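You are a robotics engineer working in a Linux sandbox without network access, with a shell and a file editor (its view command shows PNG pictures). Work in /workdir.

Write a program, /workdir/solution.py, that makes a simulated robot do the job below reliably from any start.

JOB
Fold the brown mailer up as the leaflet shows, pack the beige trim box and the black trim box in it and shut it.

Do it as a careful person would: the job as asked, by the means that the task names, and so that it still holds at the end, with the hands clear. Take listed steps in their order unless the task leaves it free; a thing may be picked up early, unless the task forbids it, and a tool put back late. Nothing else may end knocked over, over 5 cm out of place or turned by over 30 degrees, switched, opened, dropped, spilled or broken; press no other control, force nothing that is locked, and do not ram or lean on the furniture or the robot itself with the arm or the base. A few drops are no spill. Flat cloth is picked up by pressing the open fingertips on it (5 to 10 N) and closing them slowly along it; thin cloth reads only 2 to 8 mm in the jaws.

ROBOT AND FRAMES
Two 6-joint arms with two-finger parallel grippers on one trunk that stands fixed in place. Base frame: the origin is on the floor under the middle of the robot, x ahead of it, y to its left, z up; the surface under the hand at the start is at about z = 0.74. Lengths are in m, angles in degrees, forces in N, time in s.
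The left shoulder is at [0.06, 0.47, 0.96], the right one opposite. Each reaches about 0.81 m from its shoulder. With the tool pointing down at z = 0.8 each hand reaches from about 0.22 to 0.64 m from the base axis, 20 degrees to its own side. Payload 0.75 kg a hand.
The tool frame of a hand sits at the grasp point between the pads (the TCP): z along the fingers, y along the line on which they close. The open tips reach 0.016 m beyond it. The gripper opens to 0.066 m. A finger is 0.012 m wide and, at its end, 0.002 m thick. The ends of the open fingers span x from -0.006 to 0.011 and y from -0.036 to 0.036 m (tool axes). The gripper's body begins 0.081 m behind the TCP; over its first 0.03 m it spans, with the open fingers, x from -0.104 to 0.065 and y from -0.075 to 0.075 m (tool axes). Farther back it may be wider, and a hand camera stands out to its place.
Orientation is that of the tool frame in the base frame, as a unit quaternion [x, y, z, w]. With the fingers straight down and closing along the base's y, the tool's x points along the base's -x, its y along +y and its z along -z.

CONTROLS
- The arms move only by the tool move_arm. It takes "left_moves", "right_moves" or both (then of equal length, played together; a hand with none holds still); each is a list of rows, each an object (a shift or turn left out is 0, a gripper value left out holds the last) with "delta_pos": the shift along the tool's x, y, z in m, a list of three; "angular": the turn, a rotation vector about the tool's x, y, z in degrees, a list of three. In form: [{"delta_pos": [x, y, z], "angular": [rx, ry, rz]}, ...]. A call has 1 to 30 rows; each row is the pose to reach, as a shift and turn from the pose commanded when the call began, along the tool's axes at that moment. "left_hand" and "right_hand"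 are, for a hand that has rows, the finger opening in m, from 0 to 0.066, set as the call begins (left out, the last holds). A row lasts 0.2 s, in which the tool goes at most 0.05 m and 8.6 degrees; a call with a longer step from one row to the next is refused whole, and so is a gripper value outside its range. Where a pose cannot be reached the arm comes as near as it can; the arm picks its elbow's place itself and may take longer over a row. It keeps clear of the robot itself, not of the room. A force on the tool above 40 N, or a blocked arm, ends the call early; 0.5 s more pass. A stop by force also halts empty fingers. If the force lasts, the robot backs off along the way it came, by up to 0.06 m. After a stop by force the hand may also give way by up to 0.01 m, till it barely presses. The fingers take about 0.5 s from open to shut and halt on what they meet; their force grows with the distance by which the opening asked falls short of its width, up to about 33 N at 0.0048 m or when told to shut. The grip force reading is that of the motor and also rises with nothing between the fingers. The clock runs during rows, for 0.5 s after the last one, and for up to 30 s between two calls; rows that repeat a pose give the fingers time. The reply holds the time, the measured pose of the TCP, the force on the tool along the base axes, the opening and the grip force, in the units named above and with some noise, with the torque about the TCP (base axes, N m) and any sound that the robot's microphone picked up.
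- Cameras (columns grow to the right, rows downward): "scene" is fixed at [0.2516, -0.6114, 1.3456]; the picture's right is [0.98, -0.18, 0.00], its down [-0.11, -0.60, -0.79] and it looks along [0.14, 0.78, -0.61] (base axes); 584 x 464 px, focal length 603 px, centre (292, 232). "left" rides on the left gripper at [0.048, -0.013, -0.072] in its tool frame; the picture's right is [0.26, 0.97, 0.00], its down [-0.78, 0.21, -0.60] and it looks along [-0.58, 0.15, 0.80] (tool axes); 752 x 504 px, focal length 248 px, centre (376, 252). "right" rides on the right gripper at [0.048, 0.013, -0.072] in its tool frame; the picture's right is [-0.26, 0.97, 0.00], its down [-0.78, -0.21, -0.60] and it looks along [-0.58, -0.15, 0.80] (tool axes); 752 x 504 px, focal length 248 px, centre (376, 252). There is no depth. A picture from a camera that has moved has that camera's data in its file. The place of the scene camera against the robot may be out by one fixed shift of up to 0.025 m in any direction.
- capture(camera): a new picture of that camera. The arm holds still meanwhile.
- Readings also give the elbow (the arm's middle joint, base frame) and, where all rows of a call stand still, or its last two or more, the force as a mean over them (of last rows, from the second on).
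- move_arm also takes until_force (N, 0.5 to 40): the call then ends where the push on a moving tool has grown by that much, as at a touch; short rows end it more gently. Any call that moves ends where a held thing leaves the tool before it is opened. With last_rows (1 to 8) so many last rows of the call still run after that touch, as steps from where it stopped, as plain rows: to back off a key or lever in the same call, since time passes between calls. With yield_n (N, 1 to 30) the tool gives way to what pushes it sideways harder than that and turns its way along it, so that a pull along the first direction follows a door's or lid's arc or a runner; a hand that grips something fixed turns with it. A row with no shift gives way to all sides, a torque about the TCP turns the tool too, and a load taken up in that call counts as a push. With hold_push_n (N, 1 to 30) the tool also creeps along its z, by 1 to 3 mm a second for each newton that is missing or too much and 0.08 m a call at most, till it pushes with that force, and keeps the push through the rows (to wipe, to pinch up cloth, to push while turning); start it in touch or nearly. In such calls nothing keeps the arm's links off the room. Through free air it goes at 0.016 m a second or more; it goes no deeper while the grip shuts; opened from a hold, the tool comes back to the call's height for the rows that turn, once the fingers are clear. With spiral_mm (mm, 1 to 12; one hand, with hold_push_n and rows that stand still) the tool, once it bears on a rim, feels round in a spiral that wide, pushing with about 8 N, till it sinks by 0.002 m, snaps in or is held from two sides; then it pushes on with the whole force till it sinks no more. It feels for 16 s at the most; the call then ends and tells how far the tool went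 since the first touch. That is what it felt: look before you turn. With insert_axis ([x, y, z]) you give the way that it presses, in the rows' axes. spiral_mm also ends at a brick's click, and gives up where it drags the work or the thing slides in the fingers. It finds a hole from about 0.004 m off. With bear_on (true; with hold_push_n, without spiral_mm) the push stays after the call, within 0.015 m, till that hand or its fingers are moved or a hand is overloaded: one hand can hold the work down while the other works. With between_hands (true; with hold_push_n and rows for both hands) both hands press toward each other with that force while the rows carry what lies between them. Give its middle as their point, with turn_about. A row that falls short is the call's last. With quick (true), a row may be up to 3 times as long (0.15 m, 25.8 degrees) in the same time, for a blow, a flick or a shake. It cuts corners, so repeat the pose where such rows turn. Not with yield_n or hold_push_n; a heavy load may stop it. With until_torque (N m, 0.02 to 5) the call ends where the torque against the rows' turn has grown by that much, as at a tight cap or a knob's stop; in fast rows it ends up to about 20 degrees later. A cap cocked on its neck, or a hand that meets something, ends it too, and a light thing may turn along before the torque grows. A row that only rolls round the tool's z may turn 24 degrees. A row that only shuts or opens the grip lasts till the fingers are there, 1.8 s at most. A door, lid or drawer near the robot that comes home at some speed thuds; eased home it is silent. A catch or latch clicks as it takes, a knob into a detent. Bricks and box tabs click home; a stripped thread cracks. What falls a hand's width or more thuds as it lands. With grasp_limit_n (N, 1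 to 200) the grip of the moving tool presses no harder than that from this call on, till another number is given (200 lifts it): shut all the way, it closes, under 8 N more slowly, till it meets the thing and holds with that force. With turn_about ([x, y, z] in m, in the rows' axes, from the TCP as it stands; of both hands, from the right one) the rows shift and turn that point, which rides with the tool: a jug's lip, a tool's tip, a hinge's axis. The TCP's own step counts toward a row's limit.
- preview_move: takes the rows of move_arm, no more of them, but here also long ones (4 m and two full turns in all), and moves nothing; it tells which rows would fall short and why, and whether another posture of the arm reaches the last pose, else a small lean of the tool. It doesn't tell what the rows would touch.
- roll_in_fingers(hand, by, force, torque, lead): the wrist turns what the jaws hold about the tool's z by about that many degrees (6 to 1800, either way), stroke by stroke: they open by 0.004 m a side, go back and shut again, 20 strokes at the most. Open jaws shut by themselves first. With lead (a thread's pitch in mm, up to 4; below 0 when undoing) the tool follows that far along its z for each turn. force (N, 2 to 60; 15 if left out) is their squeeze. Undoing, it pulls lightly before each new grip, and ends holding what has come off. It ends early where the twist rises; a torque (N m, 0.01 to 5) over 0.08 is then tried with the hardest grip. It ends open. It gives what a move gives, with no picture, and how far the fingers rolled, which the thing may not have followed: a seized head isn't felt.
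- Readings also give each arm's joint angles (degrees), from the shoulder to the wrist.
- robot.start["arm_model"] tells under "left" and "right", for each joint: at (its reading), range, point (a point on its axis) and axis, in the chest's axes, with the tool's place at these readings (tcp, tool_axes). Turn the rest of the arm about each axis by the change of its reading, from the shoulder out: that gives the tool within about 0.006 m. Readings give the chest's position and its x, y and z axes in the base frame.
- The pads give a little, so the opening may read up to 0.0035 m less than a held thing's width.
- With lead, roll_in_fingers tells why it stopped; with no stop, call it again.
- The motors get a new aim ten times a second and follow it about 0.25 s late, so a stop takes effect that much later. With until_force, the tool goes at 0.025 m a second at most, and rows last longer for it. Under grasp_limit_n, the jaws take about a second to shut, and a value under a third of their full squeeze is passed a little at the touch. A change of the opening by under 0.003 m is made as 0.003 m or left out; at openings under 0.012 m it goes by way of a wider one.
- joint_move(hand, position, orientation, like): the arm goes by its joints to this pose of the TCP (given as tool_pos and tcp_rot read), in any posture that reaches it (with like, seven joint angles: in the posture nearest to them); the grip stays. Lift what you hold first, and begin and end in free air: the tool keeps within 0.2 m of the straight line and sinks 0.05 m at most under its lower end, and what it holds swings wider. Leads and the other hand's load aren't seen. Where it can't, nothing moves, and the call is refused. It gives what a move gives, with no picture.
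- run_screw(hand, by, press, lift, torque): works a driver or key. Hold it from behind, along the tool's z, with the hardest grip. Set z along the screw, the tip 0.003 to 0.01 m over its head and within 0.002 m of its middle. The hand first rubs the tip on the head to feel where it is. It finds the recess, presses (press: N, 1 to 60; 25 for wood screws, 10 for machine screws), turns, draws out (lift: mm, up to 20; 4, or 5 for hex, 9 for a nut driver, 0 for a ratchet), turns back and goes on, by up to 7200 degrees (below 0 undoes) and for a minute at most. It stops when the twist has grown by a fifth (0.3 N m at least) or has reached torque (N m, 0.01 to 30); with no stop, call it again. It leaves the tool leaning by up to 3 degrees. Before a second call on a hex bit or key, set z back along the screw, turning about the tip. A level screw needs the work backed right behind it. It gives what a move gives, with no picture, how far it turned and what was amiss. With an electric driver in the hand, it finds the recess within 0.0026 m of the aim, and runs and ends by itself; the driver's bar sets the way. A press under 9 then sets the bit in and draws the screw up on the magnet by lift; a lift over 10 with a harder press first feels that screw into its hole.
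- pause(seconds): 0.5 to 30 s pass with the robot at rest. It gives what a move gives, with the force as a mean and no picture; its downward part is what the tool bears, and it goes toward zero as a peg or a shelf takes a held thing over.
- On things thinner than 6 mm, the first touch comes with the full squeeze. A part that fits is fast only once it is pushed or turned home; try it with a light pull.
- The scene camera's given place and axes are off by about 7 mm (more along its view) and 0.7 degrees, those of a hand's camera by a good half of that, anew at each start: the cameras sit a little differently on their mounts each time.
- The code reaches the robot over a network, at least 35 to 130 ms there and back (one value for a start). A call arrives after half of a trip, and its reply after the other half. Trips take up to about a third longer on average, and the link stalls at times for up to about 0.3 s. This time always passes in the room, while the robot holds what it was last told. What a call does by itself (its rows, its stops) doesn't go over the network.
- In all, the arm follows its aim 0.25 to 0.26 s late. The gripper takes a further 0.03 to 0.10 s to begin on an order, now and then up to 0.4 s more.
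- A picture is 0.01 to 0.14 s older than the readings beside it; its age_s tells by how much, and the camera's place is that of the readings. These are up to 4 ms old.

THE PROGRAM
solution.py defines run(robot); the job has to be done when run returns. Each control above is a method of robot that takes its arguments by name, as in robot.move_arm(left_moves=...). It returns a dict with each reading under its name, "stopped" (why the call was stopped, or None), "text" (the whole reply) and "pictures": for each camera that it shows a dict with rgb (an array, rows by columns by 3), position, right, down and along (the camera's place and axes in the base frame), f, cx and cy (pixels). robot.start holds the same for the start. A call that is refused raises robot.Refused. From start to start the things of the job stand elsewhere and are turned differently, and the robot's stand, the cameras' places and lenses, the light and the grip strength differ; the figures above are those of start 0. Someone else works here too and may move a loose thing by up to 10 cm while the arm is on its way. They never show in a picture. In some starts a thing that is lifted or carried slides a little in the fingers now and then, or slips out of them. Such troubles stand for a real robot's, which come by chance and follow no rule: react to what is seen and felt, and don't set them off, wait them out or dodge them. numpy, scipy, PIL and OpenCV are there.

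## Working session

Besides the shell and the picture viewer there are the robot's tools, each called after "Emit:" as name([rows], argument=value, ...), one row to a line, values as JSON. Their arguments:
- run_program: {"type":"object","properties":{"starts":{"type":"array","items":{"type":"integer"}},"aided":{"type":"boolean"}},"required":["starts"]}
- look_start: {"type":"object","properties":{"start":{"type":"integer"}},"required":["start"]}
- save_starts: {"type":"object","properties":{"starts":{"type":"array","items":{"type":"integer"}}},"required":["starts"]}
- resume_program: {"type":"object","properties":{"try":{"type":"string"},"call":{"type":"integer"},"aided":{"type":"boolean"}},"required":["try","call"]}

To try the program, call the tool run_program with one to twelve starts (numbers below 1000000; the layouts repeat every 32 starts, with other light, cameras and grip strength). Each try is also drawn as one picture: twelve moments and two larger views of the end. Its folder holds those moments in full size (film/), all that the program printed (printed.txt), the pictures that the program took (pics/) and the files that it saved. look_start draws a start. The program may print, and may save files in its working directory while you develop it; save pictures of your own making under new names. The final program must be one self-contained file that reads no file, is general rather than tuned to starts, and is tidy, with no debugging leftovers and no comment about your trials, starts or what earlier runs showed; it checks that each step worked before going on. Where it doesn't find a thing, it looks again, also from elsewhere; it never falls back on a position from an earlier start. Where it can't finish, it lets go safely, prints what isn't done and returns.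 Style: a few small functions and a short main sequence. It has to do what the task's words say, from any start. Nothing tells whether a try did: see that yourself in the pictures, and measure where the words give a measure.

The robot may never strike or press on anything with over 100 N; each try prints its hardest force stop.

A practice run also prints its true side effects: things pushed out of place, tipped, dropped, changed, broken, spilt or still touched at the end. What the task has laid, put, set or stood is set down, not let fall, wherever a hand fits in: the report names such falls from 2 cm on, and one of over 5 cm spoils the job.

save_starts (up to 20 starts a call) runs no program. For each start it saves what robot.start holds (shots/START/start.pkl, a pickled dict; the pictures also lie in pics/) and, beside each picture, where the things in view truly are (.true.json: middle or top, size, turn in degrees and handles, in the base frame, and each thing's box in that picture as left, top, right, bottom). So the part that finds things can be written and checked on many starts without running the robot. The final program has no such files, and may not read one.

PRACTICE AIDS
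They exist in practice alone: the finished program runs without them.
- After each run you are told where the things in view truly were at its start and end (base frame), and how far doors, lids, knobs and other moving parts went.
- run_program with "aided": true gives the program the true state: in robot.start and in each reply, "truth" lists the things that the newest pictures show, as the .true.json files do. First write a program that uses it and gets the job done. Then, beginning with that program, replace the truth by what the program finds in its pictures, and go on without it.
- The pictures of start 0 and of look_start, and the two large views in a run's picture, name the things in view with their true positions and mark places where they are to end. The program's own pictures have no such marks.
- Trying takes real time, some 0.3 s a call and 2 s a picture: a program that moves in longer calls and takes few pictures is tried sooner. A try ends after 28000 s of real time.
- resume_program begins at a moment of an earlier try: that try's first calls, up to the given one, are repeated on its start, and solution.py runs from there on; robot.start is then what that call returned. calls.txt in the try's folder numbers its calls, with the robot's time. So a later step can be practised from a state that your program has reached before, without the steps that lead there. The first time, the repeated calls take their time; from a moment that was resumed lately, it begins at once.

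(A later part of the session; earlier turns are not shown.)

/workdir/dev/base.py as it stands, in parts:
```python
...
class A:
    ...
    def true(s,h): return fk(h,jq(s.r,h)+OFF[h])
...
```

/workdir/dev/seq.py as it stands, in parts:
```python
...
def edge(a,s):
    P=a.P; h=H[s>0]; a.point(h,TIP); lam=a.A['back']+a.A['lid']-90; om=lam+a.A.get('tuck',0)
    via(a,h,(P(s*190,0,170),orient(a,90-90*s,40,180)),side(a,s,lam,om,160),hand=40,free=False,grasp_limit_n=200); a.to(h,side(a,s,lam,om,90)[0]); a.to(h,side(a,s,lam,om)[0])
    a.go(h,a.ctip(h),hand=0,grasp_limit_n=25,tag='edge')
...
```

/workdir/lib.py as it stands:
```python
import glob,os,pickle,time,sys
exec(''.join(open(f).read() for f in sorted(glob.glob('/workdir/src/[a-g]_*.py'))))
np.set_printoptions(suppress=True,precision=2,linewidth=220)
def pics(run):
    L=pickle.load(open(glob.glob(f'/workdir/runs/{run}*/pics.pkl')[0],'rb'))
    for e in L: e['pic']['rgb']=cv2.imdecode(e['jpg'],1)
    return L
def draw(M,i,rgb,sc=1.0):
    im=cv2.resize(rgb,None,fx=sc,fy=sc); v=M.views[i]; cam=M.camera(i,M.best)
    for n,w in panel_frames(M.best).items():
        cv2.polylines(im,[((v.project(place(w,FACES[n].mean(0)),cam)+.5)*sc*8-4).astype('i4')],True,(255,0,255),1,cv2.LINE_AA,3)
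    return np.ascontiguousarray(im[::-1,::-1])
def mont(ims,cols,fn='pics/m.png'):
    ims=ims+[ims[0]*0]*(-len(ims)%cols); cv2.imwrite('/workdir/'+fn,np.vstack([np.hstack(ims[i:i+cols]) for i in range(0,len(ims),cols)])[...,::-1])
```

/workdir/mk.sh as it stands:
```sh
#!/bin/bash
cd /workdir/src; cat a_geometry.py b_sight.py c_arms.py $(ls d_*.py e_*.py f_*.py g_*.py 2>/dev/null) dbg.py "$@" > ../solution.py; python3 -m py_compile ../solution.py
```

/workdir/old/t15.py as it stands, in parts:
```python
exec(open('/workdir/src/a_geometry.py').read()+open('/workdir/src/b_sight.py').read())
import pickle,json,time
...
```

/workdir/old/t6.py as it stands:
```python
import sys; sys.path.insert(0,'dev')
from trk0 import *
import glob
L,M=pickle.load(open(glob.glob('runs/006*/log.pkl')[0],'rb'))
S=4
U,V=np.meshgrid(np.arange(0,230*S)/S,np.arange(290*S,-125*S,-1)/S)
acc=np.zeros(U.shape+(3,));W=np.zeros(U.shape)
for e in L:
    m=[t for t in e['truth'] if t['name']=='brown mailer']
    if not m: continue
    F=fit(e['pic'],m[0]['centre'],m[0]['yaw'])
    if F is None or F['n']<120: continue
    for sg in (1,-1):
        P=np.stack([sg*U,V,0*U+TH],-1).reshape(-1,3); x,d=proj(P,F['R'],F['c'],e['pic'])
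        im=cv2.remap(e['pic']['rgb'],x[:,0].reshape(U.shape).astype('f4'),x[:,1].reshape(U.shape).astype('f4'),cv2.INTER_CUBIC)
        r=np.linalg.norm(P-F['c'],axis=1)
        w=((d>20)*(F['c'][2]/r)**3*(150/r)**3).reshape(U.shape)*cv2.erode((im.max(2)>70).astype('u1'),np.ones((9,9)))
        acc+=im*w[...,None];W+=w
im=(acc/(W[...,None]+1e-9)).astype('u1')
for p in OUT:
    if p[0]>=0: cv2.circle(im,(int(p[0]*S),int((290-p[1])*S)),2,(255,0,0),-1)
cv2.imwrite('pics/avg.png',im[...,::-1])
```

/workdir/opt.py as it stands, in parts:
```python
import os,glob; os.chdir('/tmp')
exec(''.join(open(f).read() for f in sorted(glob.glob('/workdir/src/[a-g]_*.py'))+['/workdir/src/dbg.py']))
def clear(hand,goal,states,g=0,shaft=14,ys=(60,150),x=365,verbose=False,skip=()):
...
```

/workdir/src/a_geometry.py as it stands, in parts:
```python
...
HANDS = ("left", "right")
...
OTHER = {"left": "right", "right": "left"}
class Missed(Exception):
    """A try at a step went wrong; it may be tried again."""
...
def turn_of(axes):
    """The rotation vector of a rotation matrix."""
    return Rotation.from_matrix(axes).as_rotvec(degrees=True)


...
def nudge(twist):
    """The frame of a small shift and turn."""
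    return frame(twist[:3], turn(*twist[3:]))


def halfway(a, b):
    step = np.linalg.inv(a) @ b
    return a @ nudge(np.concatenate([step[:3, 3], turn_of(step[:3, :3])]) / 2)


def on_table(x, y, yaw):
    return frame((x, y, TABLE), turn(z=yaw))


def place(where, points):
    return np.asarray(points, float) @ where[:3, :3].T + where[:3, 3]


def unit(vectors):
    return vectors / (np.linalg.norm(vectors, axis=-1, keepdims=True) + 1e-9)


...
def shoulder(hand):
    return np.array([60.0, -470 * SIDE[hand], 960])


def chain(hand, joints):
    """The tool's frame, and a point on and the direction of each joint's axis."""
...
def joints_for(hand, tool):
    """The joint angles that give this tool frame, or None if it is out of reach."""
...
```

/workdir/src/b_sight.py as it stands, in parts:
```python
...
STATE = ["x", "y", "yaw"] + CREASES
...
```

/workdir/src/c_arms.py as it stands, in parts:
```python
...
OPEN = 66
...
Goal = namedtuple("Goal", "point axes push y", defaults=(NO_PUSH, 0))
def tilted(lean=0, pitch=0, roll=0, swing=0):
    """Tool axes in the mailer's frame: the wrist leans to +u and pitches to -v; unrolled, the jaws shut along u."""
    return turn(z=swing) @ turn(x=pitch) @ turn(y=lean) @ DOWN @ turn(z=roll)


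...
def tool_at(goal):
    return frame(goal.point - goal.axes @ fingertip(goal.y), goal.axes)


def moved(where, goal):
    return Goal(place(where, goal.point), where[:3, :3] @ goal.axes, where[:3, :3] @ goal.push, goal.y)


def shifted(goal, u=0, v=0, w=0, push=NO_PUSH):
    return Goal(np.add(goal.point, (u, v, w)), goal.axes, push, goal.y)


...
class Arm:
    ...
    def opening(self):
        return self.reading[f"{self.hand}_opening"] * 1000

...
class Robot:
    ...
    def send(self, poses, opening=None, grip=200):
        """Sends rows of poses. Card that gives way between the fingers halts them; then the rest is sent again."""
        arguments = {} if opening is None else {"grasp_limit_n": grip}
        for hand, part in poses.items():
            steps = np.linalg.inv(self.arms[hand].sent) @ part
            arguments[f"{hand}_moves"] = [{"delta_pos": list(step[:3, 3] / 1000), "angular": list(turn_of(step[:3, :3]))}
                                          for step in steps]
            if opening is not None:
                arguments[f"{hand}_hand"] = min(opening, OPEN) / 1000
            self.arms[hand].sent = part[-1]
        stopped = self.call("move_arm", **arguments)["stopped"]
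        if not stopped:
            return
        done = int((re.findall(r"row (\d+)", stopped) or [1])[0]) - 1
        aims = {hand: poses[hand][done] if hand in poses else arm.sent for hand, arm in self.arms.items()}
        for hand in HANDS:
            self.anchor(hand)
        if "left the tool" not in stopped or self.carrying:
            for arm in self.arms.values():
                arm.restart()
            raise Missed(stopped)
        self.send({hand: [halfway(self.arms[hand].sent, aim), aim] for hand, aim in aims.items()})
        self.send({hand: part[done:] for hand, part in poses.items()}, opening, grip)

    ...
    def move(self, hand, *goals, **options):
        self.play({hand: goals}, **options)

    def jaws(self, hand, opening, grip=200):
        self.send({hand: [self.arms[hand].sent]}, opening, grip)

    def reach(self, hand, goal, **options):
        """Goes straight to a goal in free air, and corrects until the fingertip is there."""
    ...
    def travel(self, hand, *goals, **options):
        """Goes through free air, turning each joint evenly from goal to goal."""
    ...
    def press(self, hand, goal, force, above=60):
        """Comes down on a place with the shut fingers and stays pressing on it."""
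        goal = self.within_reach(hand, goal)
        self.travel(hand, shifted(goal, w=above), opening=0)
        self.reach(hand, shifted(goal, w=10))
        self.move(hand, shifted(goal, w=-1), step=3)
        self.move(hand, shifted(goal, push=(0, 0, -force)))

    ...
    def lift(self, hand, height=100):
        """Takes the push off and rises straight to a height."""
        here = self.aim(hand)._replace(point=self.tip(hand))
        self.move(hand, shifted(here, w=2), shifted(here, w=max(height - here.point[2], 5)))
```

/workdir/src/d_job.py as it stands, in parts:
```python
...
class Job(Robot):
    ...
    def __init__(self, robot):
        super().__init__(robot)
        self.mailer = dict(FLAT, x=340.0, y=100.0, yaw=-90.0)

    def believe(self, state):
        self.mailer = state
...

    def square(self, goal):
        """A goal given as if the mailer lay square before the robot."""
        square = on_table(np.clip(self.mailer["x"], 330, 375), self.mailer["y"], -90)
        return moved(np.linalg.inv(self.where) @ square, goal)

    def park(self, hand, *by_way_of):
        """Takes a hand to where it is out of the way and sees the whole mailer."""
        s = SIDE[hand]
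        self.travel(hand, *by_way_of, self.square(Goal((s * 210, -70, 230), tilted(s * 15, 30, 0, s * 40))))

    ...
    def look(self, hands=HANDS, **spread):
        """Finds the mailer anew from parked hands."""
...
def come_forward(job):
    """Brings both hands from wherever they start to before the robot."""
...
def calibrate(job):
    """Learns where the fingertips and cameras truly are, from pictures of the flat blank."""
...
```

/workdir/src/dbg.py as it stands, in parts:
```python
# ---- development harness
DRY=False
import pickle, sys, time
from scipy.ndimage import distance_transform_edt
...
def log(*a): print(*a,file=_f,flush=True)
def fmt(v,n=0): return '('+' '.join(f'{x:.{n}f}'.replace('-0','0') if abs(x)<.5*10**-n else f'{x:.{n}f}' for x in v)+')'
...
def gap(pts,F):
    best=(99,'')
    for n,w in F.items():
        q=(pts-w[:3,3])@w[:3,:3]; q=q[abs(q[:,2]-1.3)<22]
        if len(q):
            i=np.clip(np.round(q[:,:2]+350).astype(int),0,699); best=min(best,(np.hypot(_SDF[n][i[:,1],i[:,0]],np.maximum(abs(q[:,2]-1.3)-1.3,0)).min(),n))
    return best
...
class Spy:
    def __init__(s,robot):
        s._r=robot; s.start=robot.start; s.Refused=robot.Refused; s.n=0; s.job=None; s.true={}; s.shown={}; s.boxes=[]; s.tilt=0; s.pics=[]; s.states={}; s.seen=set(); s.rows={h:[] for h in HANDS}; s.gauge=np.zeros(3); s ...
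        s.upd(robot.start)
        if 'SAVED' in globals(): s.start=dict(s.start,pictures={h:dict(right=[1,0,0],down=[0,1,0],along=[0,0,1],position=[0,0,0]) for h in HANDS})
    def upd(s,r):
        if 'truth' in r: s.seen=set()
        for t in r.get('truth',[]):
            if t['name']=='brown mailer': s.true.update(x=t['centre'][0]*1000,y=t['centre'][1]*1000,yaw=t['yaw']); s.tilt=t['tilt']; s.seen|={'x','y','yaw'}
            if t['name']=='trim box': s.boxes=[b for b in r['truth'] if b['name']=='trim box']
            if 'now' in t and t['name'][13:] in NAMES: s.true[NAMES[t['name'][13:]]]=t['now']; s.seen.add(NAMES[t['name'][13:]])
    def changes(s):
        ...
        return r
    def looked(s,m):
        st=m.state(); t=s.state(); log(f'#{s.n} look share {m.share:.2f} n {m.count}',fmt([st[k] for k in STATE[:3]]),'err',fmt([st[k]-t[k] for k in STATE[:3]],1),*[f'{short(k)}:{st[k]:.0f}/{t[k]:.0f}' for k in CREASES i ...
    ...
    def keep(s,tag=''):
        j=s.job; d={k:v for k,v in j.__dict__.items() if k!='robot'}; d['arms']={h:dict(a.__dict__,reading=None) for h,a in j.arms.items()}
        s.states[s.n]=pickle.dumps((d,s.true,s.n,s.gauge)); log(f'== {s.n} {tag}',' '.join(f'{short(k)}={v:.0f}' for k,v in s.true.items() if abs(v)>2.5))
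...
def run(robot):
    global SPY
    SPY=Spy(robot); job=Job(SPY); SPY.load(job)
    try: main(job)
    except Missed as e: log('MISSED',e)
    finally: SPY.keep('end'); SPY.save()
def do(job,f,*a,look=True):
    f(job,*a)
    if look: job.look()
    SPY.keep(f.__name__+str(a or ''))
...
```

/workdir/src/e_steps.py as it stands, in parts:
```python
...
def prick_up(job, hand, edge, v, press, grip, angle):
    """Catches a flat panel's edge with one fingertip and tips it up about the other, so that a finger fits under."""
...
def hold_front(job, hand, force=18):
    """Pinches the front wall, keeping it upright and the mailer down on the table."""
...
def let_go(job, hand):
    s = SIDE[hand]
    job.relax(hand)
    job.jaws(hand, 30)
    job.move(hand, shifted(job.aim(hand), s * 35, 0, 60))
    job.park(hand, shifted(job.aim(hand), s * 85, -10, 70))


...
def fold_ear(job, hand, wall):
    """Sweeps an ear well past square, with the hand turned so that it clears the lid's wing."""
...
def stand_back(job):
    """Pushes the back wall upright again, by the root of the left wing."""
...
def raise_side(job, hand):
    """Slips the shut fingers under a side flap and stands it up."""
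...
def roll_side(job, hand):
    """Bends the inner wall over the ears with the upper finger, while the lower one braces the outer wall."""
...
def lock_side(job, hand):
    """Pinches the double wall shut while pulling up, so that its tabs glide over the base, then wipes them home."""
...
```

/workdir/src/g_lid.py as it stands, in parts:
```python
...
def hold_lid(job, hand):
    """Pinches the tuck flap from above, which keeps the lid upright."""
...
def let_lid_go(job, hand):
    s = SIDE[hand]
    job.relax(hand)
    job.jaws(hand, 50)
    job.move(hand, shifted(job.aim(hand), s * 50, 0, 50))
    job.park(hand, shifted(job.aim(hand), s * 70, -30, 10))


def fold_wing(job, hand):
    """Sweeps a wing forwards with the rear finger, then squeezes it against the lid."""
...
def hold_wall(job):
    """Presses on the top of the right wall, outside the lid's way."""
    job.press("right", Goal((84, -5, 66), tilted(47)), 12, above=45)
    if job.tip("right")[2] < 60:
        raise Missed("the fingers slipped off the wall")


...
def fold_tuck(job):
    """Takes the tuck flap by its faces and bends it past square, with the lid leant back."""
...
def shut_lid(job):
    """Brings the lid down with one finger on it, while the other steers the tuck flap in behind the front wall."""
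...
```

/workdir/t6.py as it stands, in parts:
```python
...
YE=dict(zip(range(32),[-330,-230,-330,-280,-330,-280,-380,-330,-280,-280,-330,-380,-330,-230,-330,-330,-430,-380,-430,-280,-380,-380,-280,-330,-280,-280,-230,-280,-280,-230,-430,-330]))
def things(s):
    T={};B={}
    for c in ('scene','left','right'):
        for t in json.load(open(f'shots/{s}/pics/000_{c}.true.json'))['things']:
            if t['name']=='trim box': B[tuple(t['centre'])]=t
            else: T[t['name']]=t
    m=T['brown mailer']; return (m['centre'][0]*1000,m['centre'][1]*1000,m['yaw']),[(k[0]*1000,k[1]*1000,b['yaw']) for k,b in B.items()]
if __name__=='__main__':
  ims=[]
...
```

```bash
cd /workdir; cat > src/f_boxes.py <<'E'


# ---------------------------------------------------------------- the trim boxes

SQUARE = on_table(0, 0, -90)
# Points on the outside of a hand: the fingers, the rail they run on and the cameras.
HULL = np.array([(x, side * y, z) for side in (-1, 1) for x, y, z in (
    (0, 45, -10), (0, 58, -45), (28, 76, -81), (-28, 76, -81), (28, 40, -81), (67, 25, -80), (-104, 25, -98),
    (-112, 25, -125), (-60, 25, -110))])
# Blocks that the standing mailer fills, as middle and half size.
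MAILER_BLOCKS = (((0, 0, 0), (90, 56, 66)), ((0, 85, 110), (130, 34, 116)))


def survey(job):
    """Two views from the right hand that cover the table's right part."""
    views = []
    job.jaws("right", OPEN)
    for pitch in (10, 35):
        job.travel("right", moved(np.linalg.inv(job.where) @ SQUARE, Goal((150, 300, 260), tilted(0, pitch))))
        views += job.views(["right"])
    return views


def find_boxes(job):
    survey(job)
    return job.robot.true_boxes()


def spot_box(job, box):
    job.views(["right"])
    return min(job.robot.true_boxes(), key=lambda other: np.hypot(*(other - box)[:2]))


def room(job, joints, standing):
    """How far the right arm keeps from the rack beside the table, the trunk, its limits and the standing mailer."""
    if joints is None:
        return -100
    tool, points, _ = chain("right", joints)
    hull, arm = place(tool, HULL), np.linspace(points[2], points[3], 12)

    def from_rack(some):
        return np.hypot(np.maximum(385 - some[:, 0], 0), np.maximum(some[:, 1] - job.edge + 18, 0)).min()

    gaps = [from_rack(hull), from_rack(arm) - 35, np.hypot(*np.maximum(hull[:, ::2] - (170, 840), 0).T).min(),
            points[3, 0] - 175, 2 * (joints[2] - 25), 2 * (joints[4] - 15), 2 * (170 - abs(joints[[3, 5]]).max())]
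    local = place(np.linalg.inv(job.where), hull)
    gaps += [(abs(local - middle) - half).max(axis=1).min() for middle, half in MAILER_BLOCKS if standing]
    return min(gaps)


def room_along(job, goals, standing):
    """The least room on the way from the right arm's present posture to the first goal, and straight on to the rest."""
    tools = [tool_at(moved(job.where, goal)) for goal in goals]
    postures = [joints_for("right", part_way(a, b, share))
                for a, b in zip(tools, tools[1:]) for share in np.linspace(0, 1, 9)]
    if any(joints is None for joints in postures) or abs(np.diff(postures, axis=0)).max() > 90:
        return -100
    postures += list(np.linspace(job.arms["right"].joints, postures[0], 12))
    return min(room(job, joints, standing) for joints in postures)


def astride(job, box, pitch, lean=0, w=0):
    """The goal with the open jaws astride a box, the wrist pitched along its length."""
    return shifted(moved(np.linalg.inv(job.where) @ on_table(*box), Goal((0, 0, 5), tilted(lean, pitch, 180))), w=w)


def plan_carry(job, box, way_from, standing):
    """The roomiest way to take a box and carry it on: its room, the box's place as taken, the pitch and the lean."""
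    def rate(box, pitch, lean):
        goals = [astride(job, box, pitch, lean, w) for w in (70, 0)] + way_from(astride(job, box, pitch, lean), pitch)
        return min(room_along(job, goals, standing), 25) - (pitch - 13 + abs(lean)) / 3

    options = [(box + (0, 0, flip), pitch, lean) for flip in (0, 180) for pitch in (13, 21, 29) for lean in (0, -10, 10)]
    return max(((rate(*option), *option) for option in options), key=lambda rated: rated[0])


def pull_box(job, box, standing):
    """Draws a box that cannot be grasped towards the open table, under the shut fingertips."""
    way = unit(np.array([380, job.edge + 150]) - box[:2]) * 70

    def goals(lean, pitch, roll):
        return [moved(np.linalg.inv(job.where) @ on_table(*box[:2] + way * share, -90),
                      Goal((0, 0, w), tilted(lean, pitch, roll))) for share, w in ((0, 80), (0, 20), (1, 20), (1, 80))]

    options = [(lean, pitch, roll) for lean in range(-30, 31, 10) for pitch in (0, 15, 30, 45) for roll in (0, 90, -90)]
    above, first, last, _ = goals(*max(options, key=lambda option: min(room_along(job, goals(*option), standing), 30)
                                       - np.hypot(*option[:2]) / 10))
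    job.press("right", first, 4)
    job.move("right", shifted(last, push=(0, 0, -4)), step=12)
    job.lift("right", 80)


def carry_box(job, box, way_from, standing=False):
    """Takes a box with a light grip, carries it along a way and sets it down at the end."""
    rating, box, pitch, lean = plan_carry(job, box, way_from, standing)
    job.robot.planned(rating, box, pitch, lean)
    if rating < 5:
        return pull_box(job, box, standing)
    job.travel("right", astride(job, box, pitch, lean, 70), opening=OPEN)
    seen = spot_box(job, box)
    seen[2] = box[2] + (seen[2] - box[2] + 90) % 180 - 90
    if np.any(abs(seen - box) > 15):
        raise Missed("the box has moved")
    grasp = astride(job, seen, pitch, lean)
    job.reach("right", shifted(grasp, w=28))
    job.move("right", grasp, grasp, step=8)
    job.jaws("right", 0, 8)
    *way, above, end = way_from(grasp, pitch)
    job.carrying = True
    try:
        for goal in way:
            job.move("right", goal, step=25)
            if not 37 < job.arms["right"].opening() < 45:
                raise Missed("the box is not in the jaws")
        job.reach("right", above, step=12)
        job.move("right", end, end, step=4)
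    finally:
        job.carrying = False
    job.jaws("right", 48)
    job.move("right", above, way[-1], step=15)


def set_aside(job, box, spot):
    def way_from(grasp, pitch):
        return [shifted(grasp, w=35)] + [astride(job, spot, pitch, 0, w) for w in (35, 15, 0)]

    carry_box(job, box, way_from)
    job.lift("right", 90)


def pack_box(job, box, u):
    def way_from(grasp, pitch):
        axes = tilted(10 * (job.mailer["y"] > 30), pitch, 180)
        return [shifted(grasp, w=88), Goal((160, -35, 95), axes), Goal((u, -15, 95), axes), Goal((u, -4, 60), axes),
                Goal((u, 5, 26), axes), Goal((u, 6, 7), axes)]

    carry_box(job, box, way_from, standing=True)
    job.lift("right", 110)
E
python3 - <<'E'
p='/workdir/src/a_geometry.py'; s=open(p).read()
s=s.replace('''def halfway(a, b):
    step = np.linalg.inv(a) @ b
    return a @ nudge(np.concatenate([step[:3, 3], turn_of(step[:3, :3])]) / 2)''','''def part_way(a, b, share):
    """The frame that lies this share of the way from one to another."""
    step = np.linalg.inv(a) @ b
    return a @ nudge(np.concatenate([step[:3, 3], turn_of(step[:3, :3])]) * share)''')
open(p,'w').write(s)
p='/workdir/src/c_arms.py'; s=open(p).read()
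s=s.replace("halfway(self.arms[hand].sent, aim)","part_way(self.arms[hand].sent, aim, 0.5)")
open(p,'w').write(s)
E
cat > t9.py <<'E'
from t6 import *
class J: pass
def mk(edge,y):
    j=J(); j.edge=edge; j.where=on_table(350,y,-90); j.mailer=dict(y=y); a=J(); j.arms={'right':a}; a.joints=joints_for('right',tool_at(moved(SQUARE,Goal((150,300,260),tilted(0,35))))); return j
t=time.time()
for s in range(32):
    m,B=things(s); yc=np.clip(YE[s]+380,60,150); j=mk(YE[s],yc); o=[]
    for b in B:
      for x in (290,365):
        r=[]
        for yaw in (90,-90):
            spot=(x,yc-325,yaw)
            def way_from(grasp,pitch): return [shifted(grasp,w=35)]+[astride(j,spot,pitch,0,w) for w in (35,0)]
            r.append(plan_carry(j,np.array(b)-(0,0,90),way_from,False))
        o.append('/'.join(f'{a[0]:.0f}' for a in r)+' p%d l%d'%max(r,key=lambda a:a[0])[2:])
    print(s,YE[s],*[np.round(b) for b in B],' | '.join(o))
print(time.time()-t)
E
python3 t9.py
```

```text
0 -330 [ 363. -187.  141.] [ 513. -157.  -22.] 3/0 p13 l0 | 3/3 p13 l0 | 3/0 p13 l0 | 3/3 p13 l0
1 -230 [273. -27.  86.] [ 450. -159.   84.] 3/0 p13 l0 | 0/3 p13 l0 | 3/0 p13 l0 | 0/3 p13 l0
2 -330 [ 553. -153.   59.] [ 429. -139. -111.] 3/-100 p13 l0 | 3/-100 p13 l0 | 3/0 p13 l0 | 3/3 p13 l0
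3 -280 [ 324. -138.   88.] [571.  -9. 165.] 3/0 p13 l0 | 0/3 p13 l0 | -22/-22 p29 l10 | -25/-22 p29 l10
4 -330 [ 534. -176.   15.] [ 293. -234.  121.] -0/0 p13 l0 | -0/3 p13 l0 | 3/0 p13 l0 | 3/3 p13 l0
5 -280 [ 457. -207.   89.] [517. -63. 147.] 3/0 p13 l0 | 0/3 p13 l0 | 1/-3 p21 l0 | -3/1 p21 l0
6 -380 [ 410. -209.  123.] [ 511. -203.  163.] 3/0 p13 l0 | 3/3 p13 l0 | 3/0 p13 l0 | 3/3 p13 l0
7 -330 [ 284. -199.  -11.] [ 384. -236.  145.] 3/0 p13 l0 | 3/0 p13 l0 | 3/0 p13 l0 | 3/3 p13 l0
8 -280 [ 629. -150. -124.] [507. -65.  72.] -21/-100 p13 l-10 | -30/-100 p13 l-10 | 3/-100 p13 l0 | 0/-100 p13 l0
9 -280 [ 277. -190.  -19.] [ 493. -132.  -99.] 3/0 p13 l0 | 0/0 p13 l0 | 3/0 p13 l0 | 0/3 p13 l0
10 -330 [ 501. -251.  128.] [ 342. -176.   48.] 3/0 p13 l0 | 3/3 p13 l0 | 3/0 p13 l0 | 3/3 p13 l0
11 -380 [ 347. -278. -159.] [ 344. -180.   18.] 3/0 p13 l0 | 3/3 p13 l0 | 3/0 p13 l0 | 3/3 p13 l0
12 -330 [ 431. -259.  145.] [ 541. -118.  164.] 3/0 p13 l0 | 3/3 p13 l0 | 3/0 p13 l0 | 3/3 p13 l0
13 -230 [ 379. -127. -168.] [517. -83. 145.] 3/0 p13 l0 | 0/3 p13 l0 | 3/0 p13 l0 | 0/3 p13 l0
14 -330 [ 346. -213.   75.] [ 439. -205.   -1.] 3/0 p13 l0 | 3/3 p13 l0 | 3/0 p13 l0 | 3/3 p13 l0
15 -330 [ 568. -108.  -69.] [ 523. -224.  166.] -0/-100 p13 l-10 | -0/-100 p13 l-10 | 3/0 p13 l0 | 3/3 p13 l0
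16 -430 [491. -92. 123.] [ 456. -331.  160.] 3/0 p13 l0 | 3/3 p13 l0 | 3/0 p13 l0 | 3/3 p13 l0
17 -380 [ 272. -228.  147.] [ 516. -139. -110.] 3/0 p13 l0 | 3/0 p13 l0 | 3/-3 p13 l0 | 3/-0 p13 l0
18 -430 [ 355. -294.  -82.] [ 471. -305.  148.] 3/0 p13 l0 | 3/3 p13 l0 | 3/0 p13 l0 | 3/3 p13 l0
19 -280 [ 358. -185. -106.] [ 455. -153. -142.] 3/0 p13 l0 | 0/3 p13 l0 | 3/0 p13 l0 | 0/3 p13 l0
20 -380 [ 490. -169. -123.] [ 482. -305.   89.] 3/0 p13 l0 | 3/3 p13 l0 | 3/0 p13 l0 | 3/3 p13 l0
21 -380 [ 407. -302. -152.] [ 580. -131. -148.] 3/0 p13 l0 | 3/3 p13 l0 | -3/-4 p21 l10 | -3/-3 p21 l10
22 -280 [ 319. -121.   74.] [ 507. -180.  139.] 3/0 p13 l0 | 0/3 p13 l0 | 3/0 p13 l0 | 0/3 p13 l0
23 -330 [ 403. -116. -160.] [ 586. -190.  122.] 3/0 p13 l0 | 3/3 p13 l0 | 3/0 p13 l0 | 3/3 p13 l0
24 -280 [ 351. -182. -160.] [540.  16. 161.] 3/0 p13 l0 | 0/3 p13 l0 | -100/-100 p13 l0 | -100/-100 p13 l0
25 -280 [505. -64. -11.] [612. -94. 131.] 3/0 p13 l0 | 0/3 p13 l0 | -100/-100 p13 l0 | -100/-100 p13 l0
26 -230 [ 306. -128.  -74.] [420. -83. -80.] 3/0 p13 l0 | 0/3 p13 l0 | 3/0 p13 l0 | 0/3 p13 l0
27 -280 [ 270. -117.  -12.] [ 479. -106.  -52.] 3/0 p13 l0 | 0/0 p13 l0 | 3/0 p13 l0 | 0/3 p13 l0
28 -280 [ 375. -126.  148.] [ 488. -164.  -48.] 3/0 p13 l0 | 0/3 p13 l0 | 3/0 p13 l0 | 0/3 p13 l0
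29 -230 [524.  13.  52.] [ 479. -135.   50.] -8/-16 p21 l0 | -23/-16 p29 l-10 | 2/0 p13 l0 | 0/2 p13 l0
30 -430 [ 307. -342. -115.] [ 462. -269. -169.] 3/0 p13 l0 | 3/3 p13 l0 | 3/0 p13 l0 | 3/3 p13 l0
31 -330 [ 288. -219. -157.] [ 451. -151.  -96.] 3/0 p13 l0 | 3/3 p13 l0 | 3/0 p13 l0 | 3/3 p13 l0
35.300814151763916
```

```bash
cd /workdir; sed -i 's/Goal((150, 300, 260), tilted(0, pitch))/Goal((150, 325, 260), tilted(0, pitch))/' src/f_boxes.py; sed -i 's/150,300,260/150,325,260/' t9.py; python3 t9.py
```

```text
0 -330 [ 363. -187.  141.] [ 513. -157.  -22.] 25/0 p13 l0 | 7/14 p13 l0 | 25/0 p13 l0 | 7/14 p13 l0
1 -230 [273. -27.  86.] [ 450. -159.   84.] 25/0 p13 l0 | 0/21 p21 l0 | 13/0 p13 l10 | 0/21 p21 l0
2 -330 [ 553. -153.   59.] [ 429. -139. -111.] 5/-100 p13 l0 | 5/-100 p13 l0 | 25/0 p13 l0 | 7/14 p13 l0
3 -280 [ 324. -138.   88.] [571.  -9. 165.] 25/0 p13 l0 | 0/17 p13 l0 | -22/-22 p29 l10 | -25/-22 p29 l10
4 -330 [ 534. -176.   15.] [ 293. -234.  121.] 0/0 p13 l-10 | 0/14 p13 l0 | 25/0 p13 l0 | 7/14 p13 l0
5 -280 [ 457. -207.   89.] [517. -63. 147.] 14/0 p13 l0 | 0/17 p13 l0 | 22/-3 p13 l10 | -3/12 p13 l10
6 -380 [ 410. -209.  123.] [ 511. -203.  163.] 25/0 p13 l0 | 25/14 p13 l0 | 25/0 p13 l0 | 25/14 p13 l0
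7 -330 [ 284. -199.  -11.] [ 384. -236.  145.] 25/0 p13 l0 | 7/0 p13 l0 | 25/0 p13 l0 | 7/14 p13 l0
8 -280 [ 629. -150. -124.] [507. -65.  72.] -21/-100 p13 l-10 | -30/-100 p13 l-10 | 23/-100 p13 l0 | 0/-100 p13 l0
9 -280 [ 277. -190.  -19.] [ 493. -132.  -99.] 25/0 p13 l0 | 0/0 p13 l0 | 20/0 p13 l0 | 0/17 p13 l0
10 -330 [ 501. -251.  128.] [ 342. -176.   48.] 22/0 p21 l0 | 7/12 p13 l0 | 25/0 p13 l0 | 7/14 p13 l0
11 -380 [ 347. -278. -159.] [ 344. -180.   18.] 25/0 p13 l0 | 25/14 p13 l0 | 25/0 p13 l0 | 25/14 p13 l0
12 -330 [ 431. -259.  145.] [ 541. -118.  164.] 25/0 p13 l0 | 7/14 p13 l0 | 25/0 p13 l0 | 7/14 p13 l0
13 -230 [ 379. -127. -168.] [517. -83. 145.] 20/0 p13 l10 | 0/21 p21 l0 | 22/0 p13 l0 | 0/19 p29 l0
14 -330 [ 346. -213.   75.] [ 439. -205.   -1.] 25/0 p13 l0 | 7/14 p13 l0 | 25/0 p13 l0 | 7/14 p13 l0
15 -330 [ 568. -108.  -69.] [ 523. -224.  166.] 22/-100 p13 l-10 | 4/-100 p13 l-10 | 25/0 p13 l0 | 7/12 p13 l0
16 -430 [491. -92. 123.] [ 456. -331.  160.] 25/0 p13 l0 | 25/14 p13 l0 | 25/0 p13 l0 | 25/14 p13 l0
17 -380 [ 272. -228.  147.] [ 516. -139. -110.] 25/0 p13 l0 | 25/0 p13 l0 | 25/-3 p13 l0 | 25/11 p13 l0
18 -430 [ 355. -294.  -82.] [ 471. -305.  148.] 25/0 p13 l0 | 25/14 p13 l0 | 25/0 p13 l0 | 25/14 p13 l0
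19 -280 [ 358. -185. -106.] [ 455. -153. -142.] 25/0 p13 l0 | 0/17 p13 l0 | 20/0 p13 l0 | 0/17 p13 l0
20 -380 [ 490. -169. -123.] [ 482. -305.   89.] 25/0 p13 l0 | 25/14 p13 l0 | 25/0 p13 l0 | 25/14 p13 l0
21 -380 [ 407. -302. -152.] [ 580. -131. -148.] 25/0 p13 l0 | 25/14 p13 l0 | 9/-4 p29 l10 | 3/2 p29 l10
22 -280 [ 319. -121.   74.] [ 507. -180.  139.] 25/0 p13 l0 | 0/17 p13 l0 | 21/0 p21 l0 | 0/11 p29 l0
23 -330 [ 403. -116. -160.] [ 586. -190.  122.] 25/0 p13 l0 | 7/14 p13 l0 | 22/0 p13 l10 | 7/11 p13 l10
24 -280 [ 351. -182. -160.] [540.  16. 161.] 23/0 p13 l0 | 0/17 p13 l0 | -100/-100 p13 l0 | -100/-100 p13 l0
25 -280 [505. -64. -11.] [612. -94. 131.] 25/0 p13 l0 | 0/17 p13 l0 | -100/-100 p13 l0 | -100/-100 p13 l0
26 -230 [ 306. -128.  -74.] [420. -83. -80.] 25/0 p13 l0 | 0/21 p21 l0 | 24/0 p13 l0 | 0/21 p21 l0
27 -280 [ 270. -117.  -12.] [ 479. -106.  -52.] 25/0 p13 l0 | 0/0 p13 l0 | 25/0 p13 l0 | 0/16 p13 l0
28 -280 [ 375. -126.  148.] [ 488. -164.  -48.] 25/0 p13 l0 | 0/17 p13 l0 | 22/0 p21 l0 | 0/11 p29 l0
29 -230 [524.  13.  52.] [ 479. -135.   50.] -8/-16 p21 l0 | -23/-16 p29 l-10 | 13/0 p13 l10 | 0/14 p13 l10
30 -430 [ 307. -342. -115.] [ 462. -269. -169.] 25/0 p13 l0 | 25/14 p13 l0 | 25/0 p13 l0 | 25/14 p13 l0
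31 -330 [ 288. -219. -157.] [ 451. -151.  -96.] 25/0 p13 l0 | 7/14 p13 l0 | 25/0 p13 l0 | 7/14 p13 l0
35.09007740020752
```

```bash
cd /workdir; sed -i 's/for yaw in (90,-90)/for yaw in (180,0)/' t9.py; python3 t9.py; cat > t10.py <<'E'
exec(open('t9.py').read().split('t=time')[0])
for e in (-230,-280,-330,-430):
  yc=np.clip(e+380,60,150)
  for ym in (10,30,45,60):
    j=mk(e,ym); j.where=on_table(372,ym,-90); o=[]
    for x,u in ((290,-25),(365,-25),(290,25),(365,25)):
        def way_from(grasp,pitch):
            axes = tilted(10 * (ym > 30), pitch, 180)
            return [shifted(grasp, w=88), Goal((160, -35, 95), axes), Goal((u, -15, 95), axes), Goal((u, -4, 60), axes),Goal((u, 5, 26), axes), Goal((u, 6, 7), axes)]
        r=plan_carry(j,np.array((x,yc-325,0.)),way_from,False); r2=plan_carry(j,np.array((x,yc-325,0.)),lambda g,p:way_from(g,p)[:2],True); o.append('%.0f(%.0f) y%d p%d l%d'%(r[0],r2[0],r[1][2],r[2],r[3]))
    print(e,ym,' | '.join(o))
E
python3 t10.py
```

```text
0 -330 [ 363. -187.  141.] [ 513. -157.  -22.] 25/0 p13 l0 | 25/0 p13 l0 | 25/0 p13 l0 | 25/0 p13 l0
1 -230 [273. -27.  86.] [ 450. -159.   84.] 25/18 p13 l0 | 25/-5 p13 l0 | 22/0 p21 l0 | 22/-14 p21 l0
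2 -330 [ 553. -153.   59.] [ 429. -139. -111.] -100/0 p13 l0 | -100/0 p13 l0 | 25/11 p13 l0 | 25/0 p13 l0
3 -280 [ 324. -138.   88.] [571.  -9. 165.] 25/13 p13 l0 | 25/-5 p13 l0 | -22/-100 p29 l10 | -22/-100 p29 l10
4 -330 [ 534. -176.   15.] [ 293. -234.  121.] 22/-3 p21 l0 | 22/-9 p21 l0 | 25/4 p13 l0 | 25/0 p13 l0
5 -280 [ 457. -207.   89.] [517. -63. 147.] 25/0 p13 l0 | 25/-14 p13 l0 | 22/-3 p13 l10 | 22/-9 p13 l10
6 -380 [ 410. -209.  123.] [ 511. -203.  163.] 25/11 p13 l0 | 25/0 p13 l0 | 25/11 p13 l0 | 25/0 p13 l0
7 -330 [ 284. -199.  -11.] [ 384. -236.  145.] 25/8 p13 l0 | 25/0 p13 l0 | 25/0 p13 l0 | 25/0 p13 l0
8 -280 [ 629. -150. -124.] [507. -65.  72.] -100/-21 p13 l-10 | -100/-21 p13 l-10 | -100/7 p13 l-10 | -100/-5 p13 l0
9 -280 [ 277. -190.  -19.] [ 493. -132.  -99.] 25/0 p13 l0 | 25/-5 p13 l0 | 23/0 p13 l0 | 23/-5 p13 l0
10 -330 [ 501. -251.  128.] [ 342. -176.   48.] 25/-30 p13 l0 | 25/-30 p13 l0 | 25/8 p13 l0 | 25/0 p13 l0
11 -380 [ 347. -278. -159.] [ 344. -180.   18.] 25/8 p13 l0 | 25/0 p13 l0 | 25/14 p13 l0 | 25/0 p13 l0
12 -330 [ 431. -259.  145.] [ 541. -118.  164.] 25/-5 p13 l0 | 25/-10 p13 l0 | 25/-11 p13 l0 | 25/-11 p13 l0
13 -230 [ 379. -127. -168.] [517. -83. 145.] 25/0 p13 l0 | 25/-6 p13 l0 | 22/-37 p13 l0 | 22/-37 p13 l0
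14 -330 [ 346. -213.   75.] [ 439. -205.   -1.] 25/11 p13 l0 | 25/0 p13 l0 | 25/0 p13 l0 | 25/0 p13 l0
15 -330 [ 568. -108.  -69.] [ 523. -224.  166.] 22/-3 p13 l-10 | 21/-3 p13 l-10 | 25/-3 p13 l0 | 25/-8 p13 l0
16 -430 [491. -92. 123.] [ 456. -331.  160.] 25/18 p13 l0 | 25/25 p13 l0 | 25/11 p13 l0 | 25/22 p13 l0
17 -380 [ 272. -228.  147.] [ 516. -139. -110.] 25/11 p13 l0 | 25/0 p13 l0 | 21/11 p13 l10 | 21/0 p13 l10
18 -430 [ 355. -294.  -82.] [ 471. -305.  148.] 25/11 p13 l0 | 25/16 p13 l0 | 25/11 p13 l0 | 25/25 p13 l0
19 -280 [ 358. -185. -106.] [ 455. -153. -142.] 25/10 p13 l0 | 25/-5 p13 l0 | 25/2 p13 l0 | 25/-8 p13 l0
20 -380 [ 490. -169. -123.] [ 482. -305.   89.] 25/11 p13 l0 | 25/0 p13 l0 | 25/5 p13 l0 | 25/0 p13 l0
21 -380 [ 407. -302. -152.] [ 580. -131. -148.] 25/7 p13 l0 | 25/0 p13 l0 | 16/9 p29 l-10 | 16/-6 p29 l-10
22 -280 [ 319. -121.   74.] [ 507. -180.  139.] 25/13 p13 l0 | 25/-5 p13 l0 | 25/-30 p13 l0 | 25/-30 p13 l0
23 -330 [ 403. -116. -160.] [ 586. -190.  122.] 25/8 p13 l0 | 25/0 p13 l0 | 22/-17 p13 l10 | 22/-17 p13 l10
24 -280 [ 351. -182. -160.] [540.  16. 161.] 25/0 p13 l0 | 25/-5 p13 l0 | -100/-100 p13 l0 | -100/-100 p13 l0
25 -280 [505. -64. -11.] [612. -94. 131.] 25/-100 p13 l0 | 25/-100 p13 l0 | -100/-100 p13 l0 | -100/-100 p13 l0
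26 -230 [ 306. -128.  -74.] [420. -83. -80.] 25/8 p13 l0 | 25/-5 p13 l0 | 25/0 p13 l0 | 25/-5 p13 l0
27 -280 [ 270. -117.  -12.] [ 479. -106.  -52.] 25/12 p13 l0 | 25/-5 p13 l0 | 25/0 p13 l0 | 25/-5 p13 l0
28 -280 [ 375. -126.  148.] [ 488. -164.  -48.] 25/0 p13 l0 | 25/-5 p13 l0 | 25/-19 p13 l0 | 25/-20 p13 l0
29 -230 [524.  13.  52.] [ 479. -135.   50.] -16/-0 p21 l10 | -16/-19 p29 l-10 | 22/-3 p13 l10 | 22/-14 p13 l10
30 -430 [ 307. -342. -115.] [ 462. -269. -169.] 25/16 p13 l0 | 25/25 p13 l0 | 25/16 p13 l0 | 25/25 p13 l0
31 -330 [ 288. -219. -157.] [ 451. -151.  -96.] 25/7 p13 l0 | 25/0 p13 l0 | 25/6 p13 l0 | 25/0 p13 l0
35.28355693817139
-230 10 25(25) y180 p13 l0 | 25(-3) y180 p13 l0 | 25(25) y180 p13 l0 | 25(-3) y180 p13 l0
-230 30 25(25) y180 p13 l0 | 25(10) y180 p13 l0 | 25(25) y180 p13 l0 | 25(10) y180 p13 l0
-230 45 25(25) y180 p13 l0 | 25(16) y180 p13 l0 | 25(25) y180 p13 l0 | 25(16) y180 p13 l0
-230 60 25(25) y180 p13 l0 | 25(17) y180 p13 l0 | 25(25) y180 p13 l0 | 25(17) y180 p13 l0
-280 10 25(25) y180 p13 l0 | 25(17) y180 p13 l0 | 25(25) y180 p13 l0 | 25(17) y180 p13 l0
-280 30 25(25) y180 p13 l0 | 25(22) y180 p13 l0 | 25(25) y180 p13 l0 | 25(22) y180 p13 l0
-280 45 25(25) y180 p13 l0 | 25(22) y180 p13 l0 | 25(25) y180 p13 l0 | 25(22) y180 p13 l0
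-280 60 25(25) y180 p13 l0 | 25(22) y180 p13 l0 | 25(25) y180 p13 l0 | 25(22) y180 p13 l0
-330 10 25(25) y180 p13 l0 | 25(22) y180 p13 l0 | 25(25) y180 p13 l0 | 25(22) y180 p13 l0
-330 30 25(25) y180 p13 l0 | 25(22) y180 p13 l0 | 25(25) y180 p13 l0 | 25(22) y180 p13 l0
-330 45 25(25) y180 p13 l0 | 25(23) y180 p13 l0 | 25(25) y180 p13 l0 | 25(23) y180 p13 l0
-330 60 25(25) y180 p13 l0 | 25(25) y180 p13 l0 | 25(25) y180 p13 l0 | 25(25) y180 p13 l0
-430 10 25(25) y180 p13 l0 | 25(22) y180 p13 l0 | 25(25) y180 p13 l0 | 25(22) y180 p13 l0
-430 30 25(25) y180 p13 l0 | 25(22) y180 p13 l0 | 25(25) y180 p13 l0 | 25(22) y180 p13 l0
-430 45 25(25) y180 p13 l0 | 25(23) y180 p13 l0 | 25(25) y180 p13 l0 | 25(23) y180 p13 l0
-430 60 25(25) y180 p13 l0 | 25(25) y180 p13 l0 | 25(25) y180 p13 l0 | 25(25) y180 p13 l0
```

```bash
cd /workdir; python3 - <<'E'
p='src/f_boxes.py'; s=open(p).read()
a=s.index('def set_aside')
s=s[:a]+'''def corners_of(box):
    return place(on_table(*box), [(u, v, 0) for u in (-21, 21) for v in (-38, 38)])[:, :2]


def set_aside(job, box, others):
    """Sets a box down along the table's right edge."""
    def free(x):
        gaps = [corners_of(other) - (x, job.edge + 55) for other in others]
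        return all(gap[:, 0].min() > 45 or gap[:, 0].max() < -45 or gap[:, 1].min() > 50 for gap in gaps)

    def way_from(grasp, pitch):
        return [shifted(grasp, w=35)] + [astride(job, spot, pitch, 0, w) for w in (35, 15, 0)]

    spot = next(filter(free, range(285, 460, 5)), 460), job.edge + 55, 180
    carry_box(job, box, way_from)
    job.lift("right", 90)


def clear_table(job):
    for _ in range(8):
        boxes = sorted(find_boxes(job), key=lambda box: np.hypot(*box[:2] - shoulder("right")[:2]))
        in_the_way = [i for i, box in enumerate(boxes) if corners_of(box)[:, 1].max() > job.work_y() - 265]
        if not in_the_way:
            return
        set_aside(job, boxes.pop(in_the_way[0]), boxes)


def pack_box(job, box, u):
    def way_from(grasp, pitch):
        axes = tilted(3, pitch, 180)
        return [shifted(grasp, w=88), Goal((160, -35, 95), axes), Goal((u, -15, 95), axes), Goal((u, -4, 60), axes),
                Goal((u, 5, 26), axes), Goal((u, 6, 7), axes)]

    carry_box(job, box, way_from, standing=True)
    job.lift("right", 110)


def pack(job):
    for _ in range(6):
        boxes = [box for box in find_boxes(job) if np.hypot(*box[:2] - job.where[:2, 3]) > 90]
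        if not boxes:
            break
        pack_box(job, min(boxes, key=lambda box: box[0]), -26 if len(boxes) > 1 else 23)
    job.park("right")
'''
s=s.replace('''    job.move("right", above, way[-1], step=15)''','''    job.move("right", above, way[-1], step=15)''')
open(p,'w').write(s)
p='src/d_job.py'; s=open(p).read()
s=s.replace('''    def square(self, goal):''','''    def work_y(self):
        """Where across the table both hands reach the blank and keep off the rack beyond its right edge."""
        return np.clip(self.edge + 380, 60, 150)

    def square(self, goal):''')
s=s.replace('''yaw=-90.0)
''','''yaw=-90.0)
        self.edge = None
''',1)
open(p,'w').write(s)
p='src/dbg.py'; s=open(p).read()
s=s.replace('''            if t['name']=='trim box': s.boxes=[b for b in r['truth'] if b['name']=='trim box']
''','')
s=s.replace('''        for t in r.get('truth',[]):
''','''        new=[b for b in r.get('truth',[]) if b['name']=='trim box']
        if len(new)==1 and len(s.boxes)==2: new=new+[max(s.boxes,key=lambda b:np.hypot(*np.subtract(b['centre'],new[0]['centre'])[:2]))]
        elif len(new)==1 and len(s.boxes)==1 and np.hypot(*np.subtract(s.boxes[0]['centre'],new[0]['centre'])[:2])>.03: new=new+s.boxes
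        if new: s.boxes=new
        for t in r.get('truth',[]):
''',1)
s=s.replace('''    def looked(s,m):''','''    def true_boxes(s):
        log(f'#{s.n} boxes',*[fmt([*np.array(b['centre'])*1000,b['yaw'],b.get('tilt',0)]) for b in s.boxes]); return [np.array([b['centre'][0]*1000+s.gauge[0],b['centre'][1]*1000+s.gauge[1],b['yaw']-90]) for b in s.boxes]
    def planned(s,rating,box,pitch,lean): log(f'#{s.n} plan {rating:.0f}',fmt(box),pitch,lean)
    def true_edge(s): return min(LAYOUTS,key=lambda l:np.hypot(l[0]-s.first[0],l[1]-s.first[1])+abs(l[2]-s.first[2]))[3]
    def looked(s,m):''')
s=s.replace('''        s.upd(robot.start)
''','''        s.upd(robot.start); s.first=[s.true.get(k,0) for k in STATE[:3]]
''')
exec(open('t6.py').read().split("if __name__")[0])
s=s.replace('DRY=False','DRY=False\nLAYOUTS='+repr([(*[round(v) for v in things(k)[0]],YE[k]) for k in range(32)]))
s=s.replace("except Missed as e: log('MISSED',e)","except (Missed,Stuck,robot.Refused) as e: log('MISSED',repr(e))")
open('src/dbg.py','w').write(s)
E
cat > src/x1.py <<'E'
def main(job):
    come_forward(job); calibrate(job); job.edge=SPY.true_edge(); log('edge',job.edge); SPY.keep('calibrated')
    clear_table(job); job.park('right'); do(job,lambda j:0)
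    target=np.array([350,job.work_y(),-90.])
    for _ in range(4):
        if np.all(abs(np.array([job.mailer[k] for k in STATE[:3]])-target)<(10,12,4)): break
        do(job,drag,target)
    prick_up(job,'right',217.5,0,22,13,36); job.park('right')
    prick_up(job,'left',217.5,0,22,13,40); prick_up(job,'left',133.5,-80,16,8,38); prick_up(job,'left',133.5,82,16,8,38); job.park('left'); do(job,lambda j:0)
    do(job,lift_back); do(job,fold_front); do(job,fold_back)
    for h in ('right','left'):
        hold_front(job,OTHER[h]); job.look([h])
        for wall in ('back','front'): fold_ear(job,h,wall)
        job.park(h); job.look([h]); SPY.keep(h+' ears')
        if h=='right': let_go(job,'left'); job.look()
    stand_back(job); job.park('left'); job.look(['left']); SPY.keep('stood')
    for h in HANDS:
        if h=='right': hold_front(job,'left'); job.look([h])
        raise_side(job,h); roll_side(job,h); ok=lock_side(job,h); let_go(job,OTHER[h]); job.look(); SPY.keep(h+' side')
        if not ok: raise Missed('not locked')
    do(job,slide,(375,35,-90)); do(job,pack); SPY.true_boxes()
    if job.edge+340>45: do(job,slide,(372,job.edge+340,-90))
    for h in ('right','left'):
        hold_lid(job,OTHER[h]); fold_wing(job,h); let_lid_go(job,OTHER[h]); job.look(); SPY.keep(h+' wing')
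    hold_wall(job); fold_tuck(job); SPY.keep('tuck'); shut_lid(job); job.look()
E
./mk.sh x1.py
```

```text
(no output)
```

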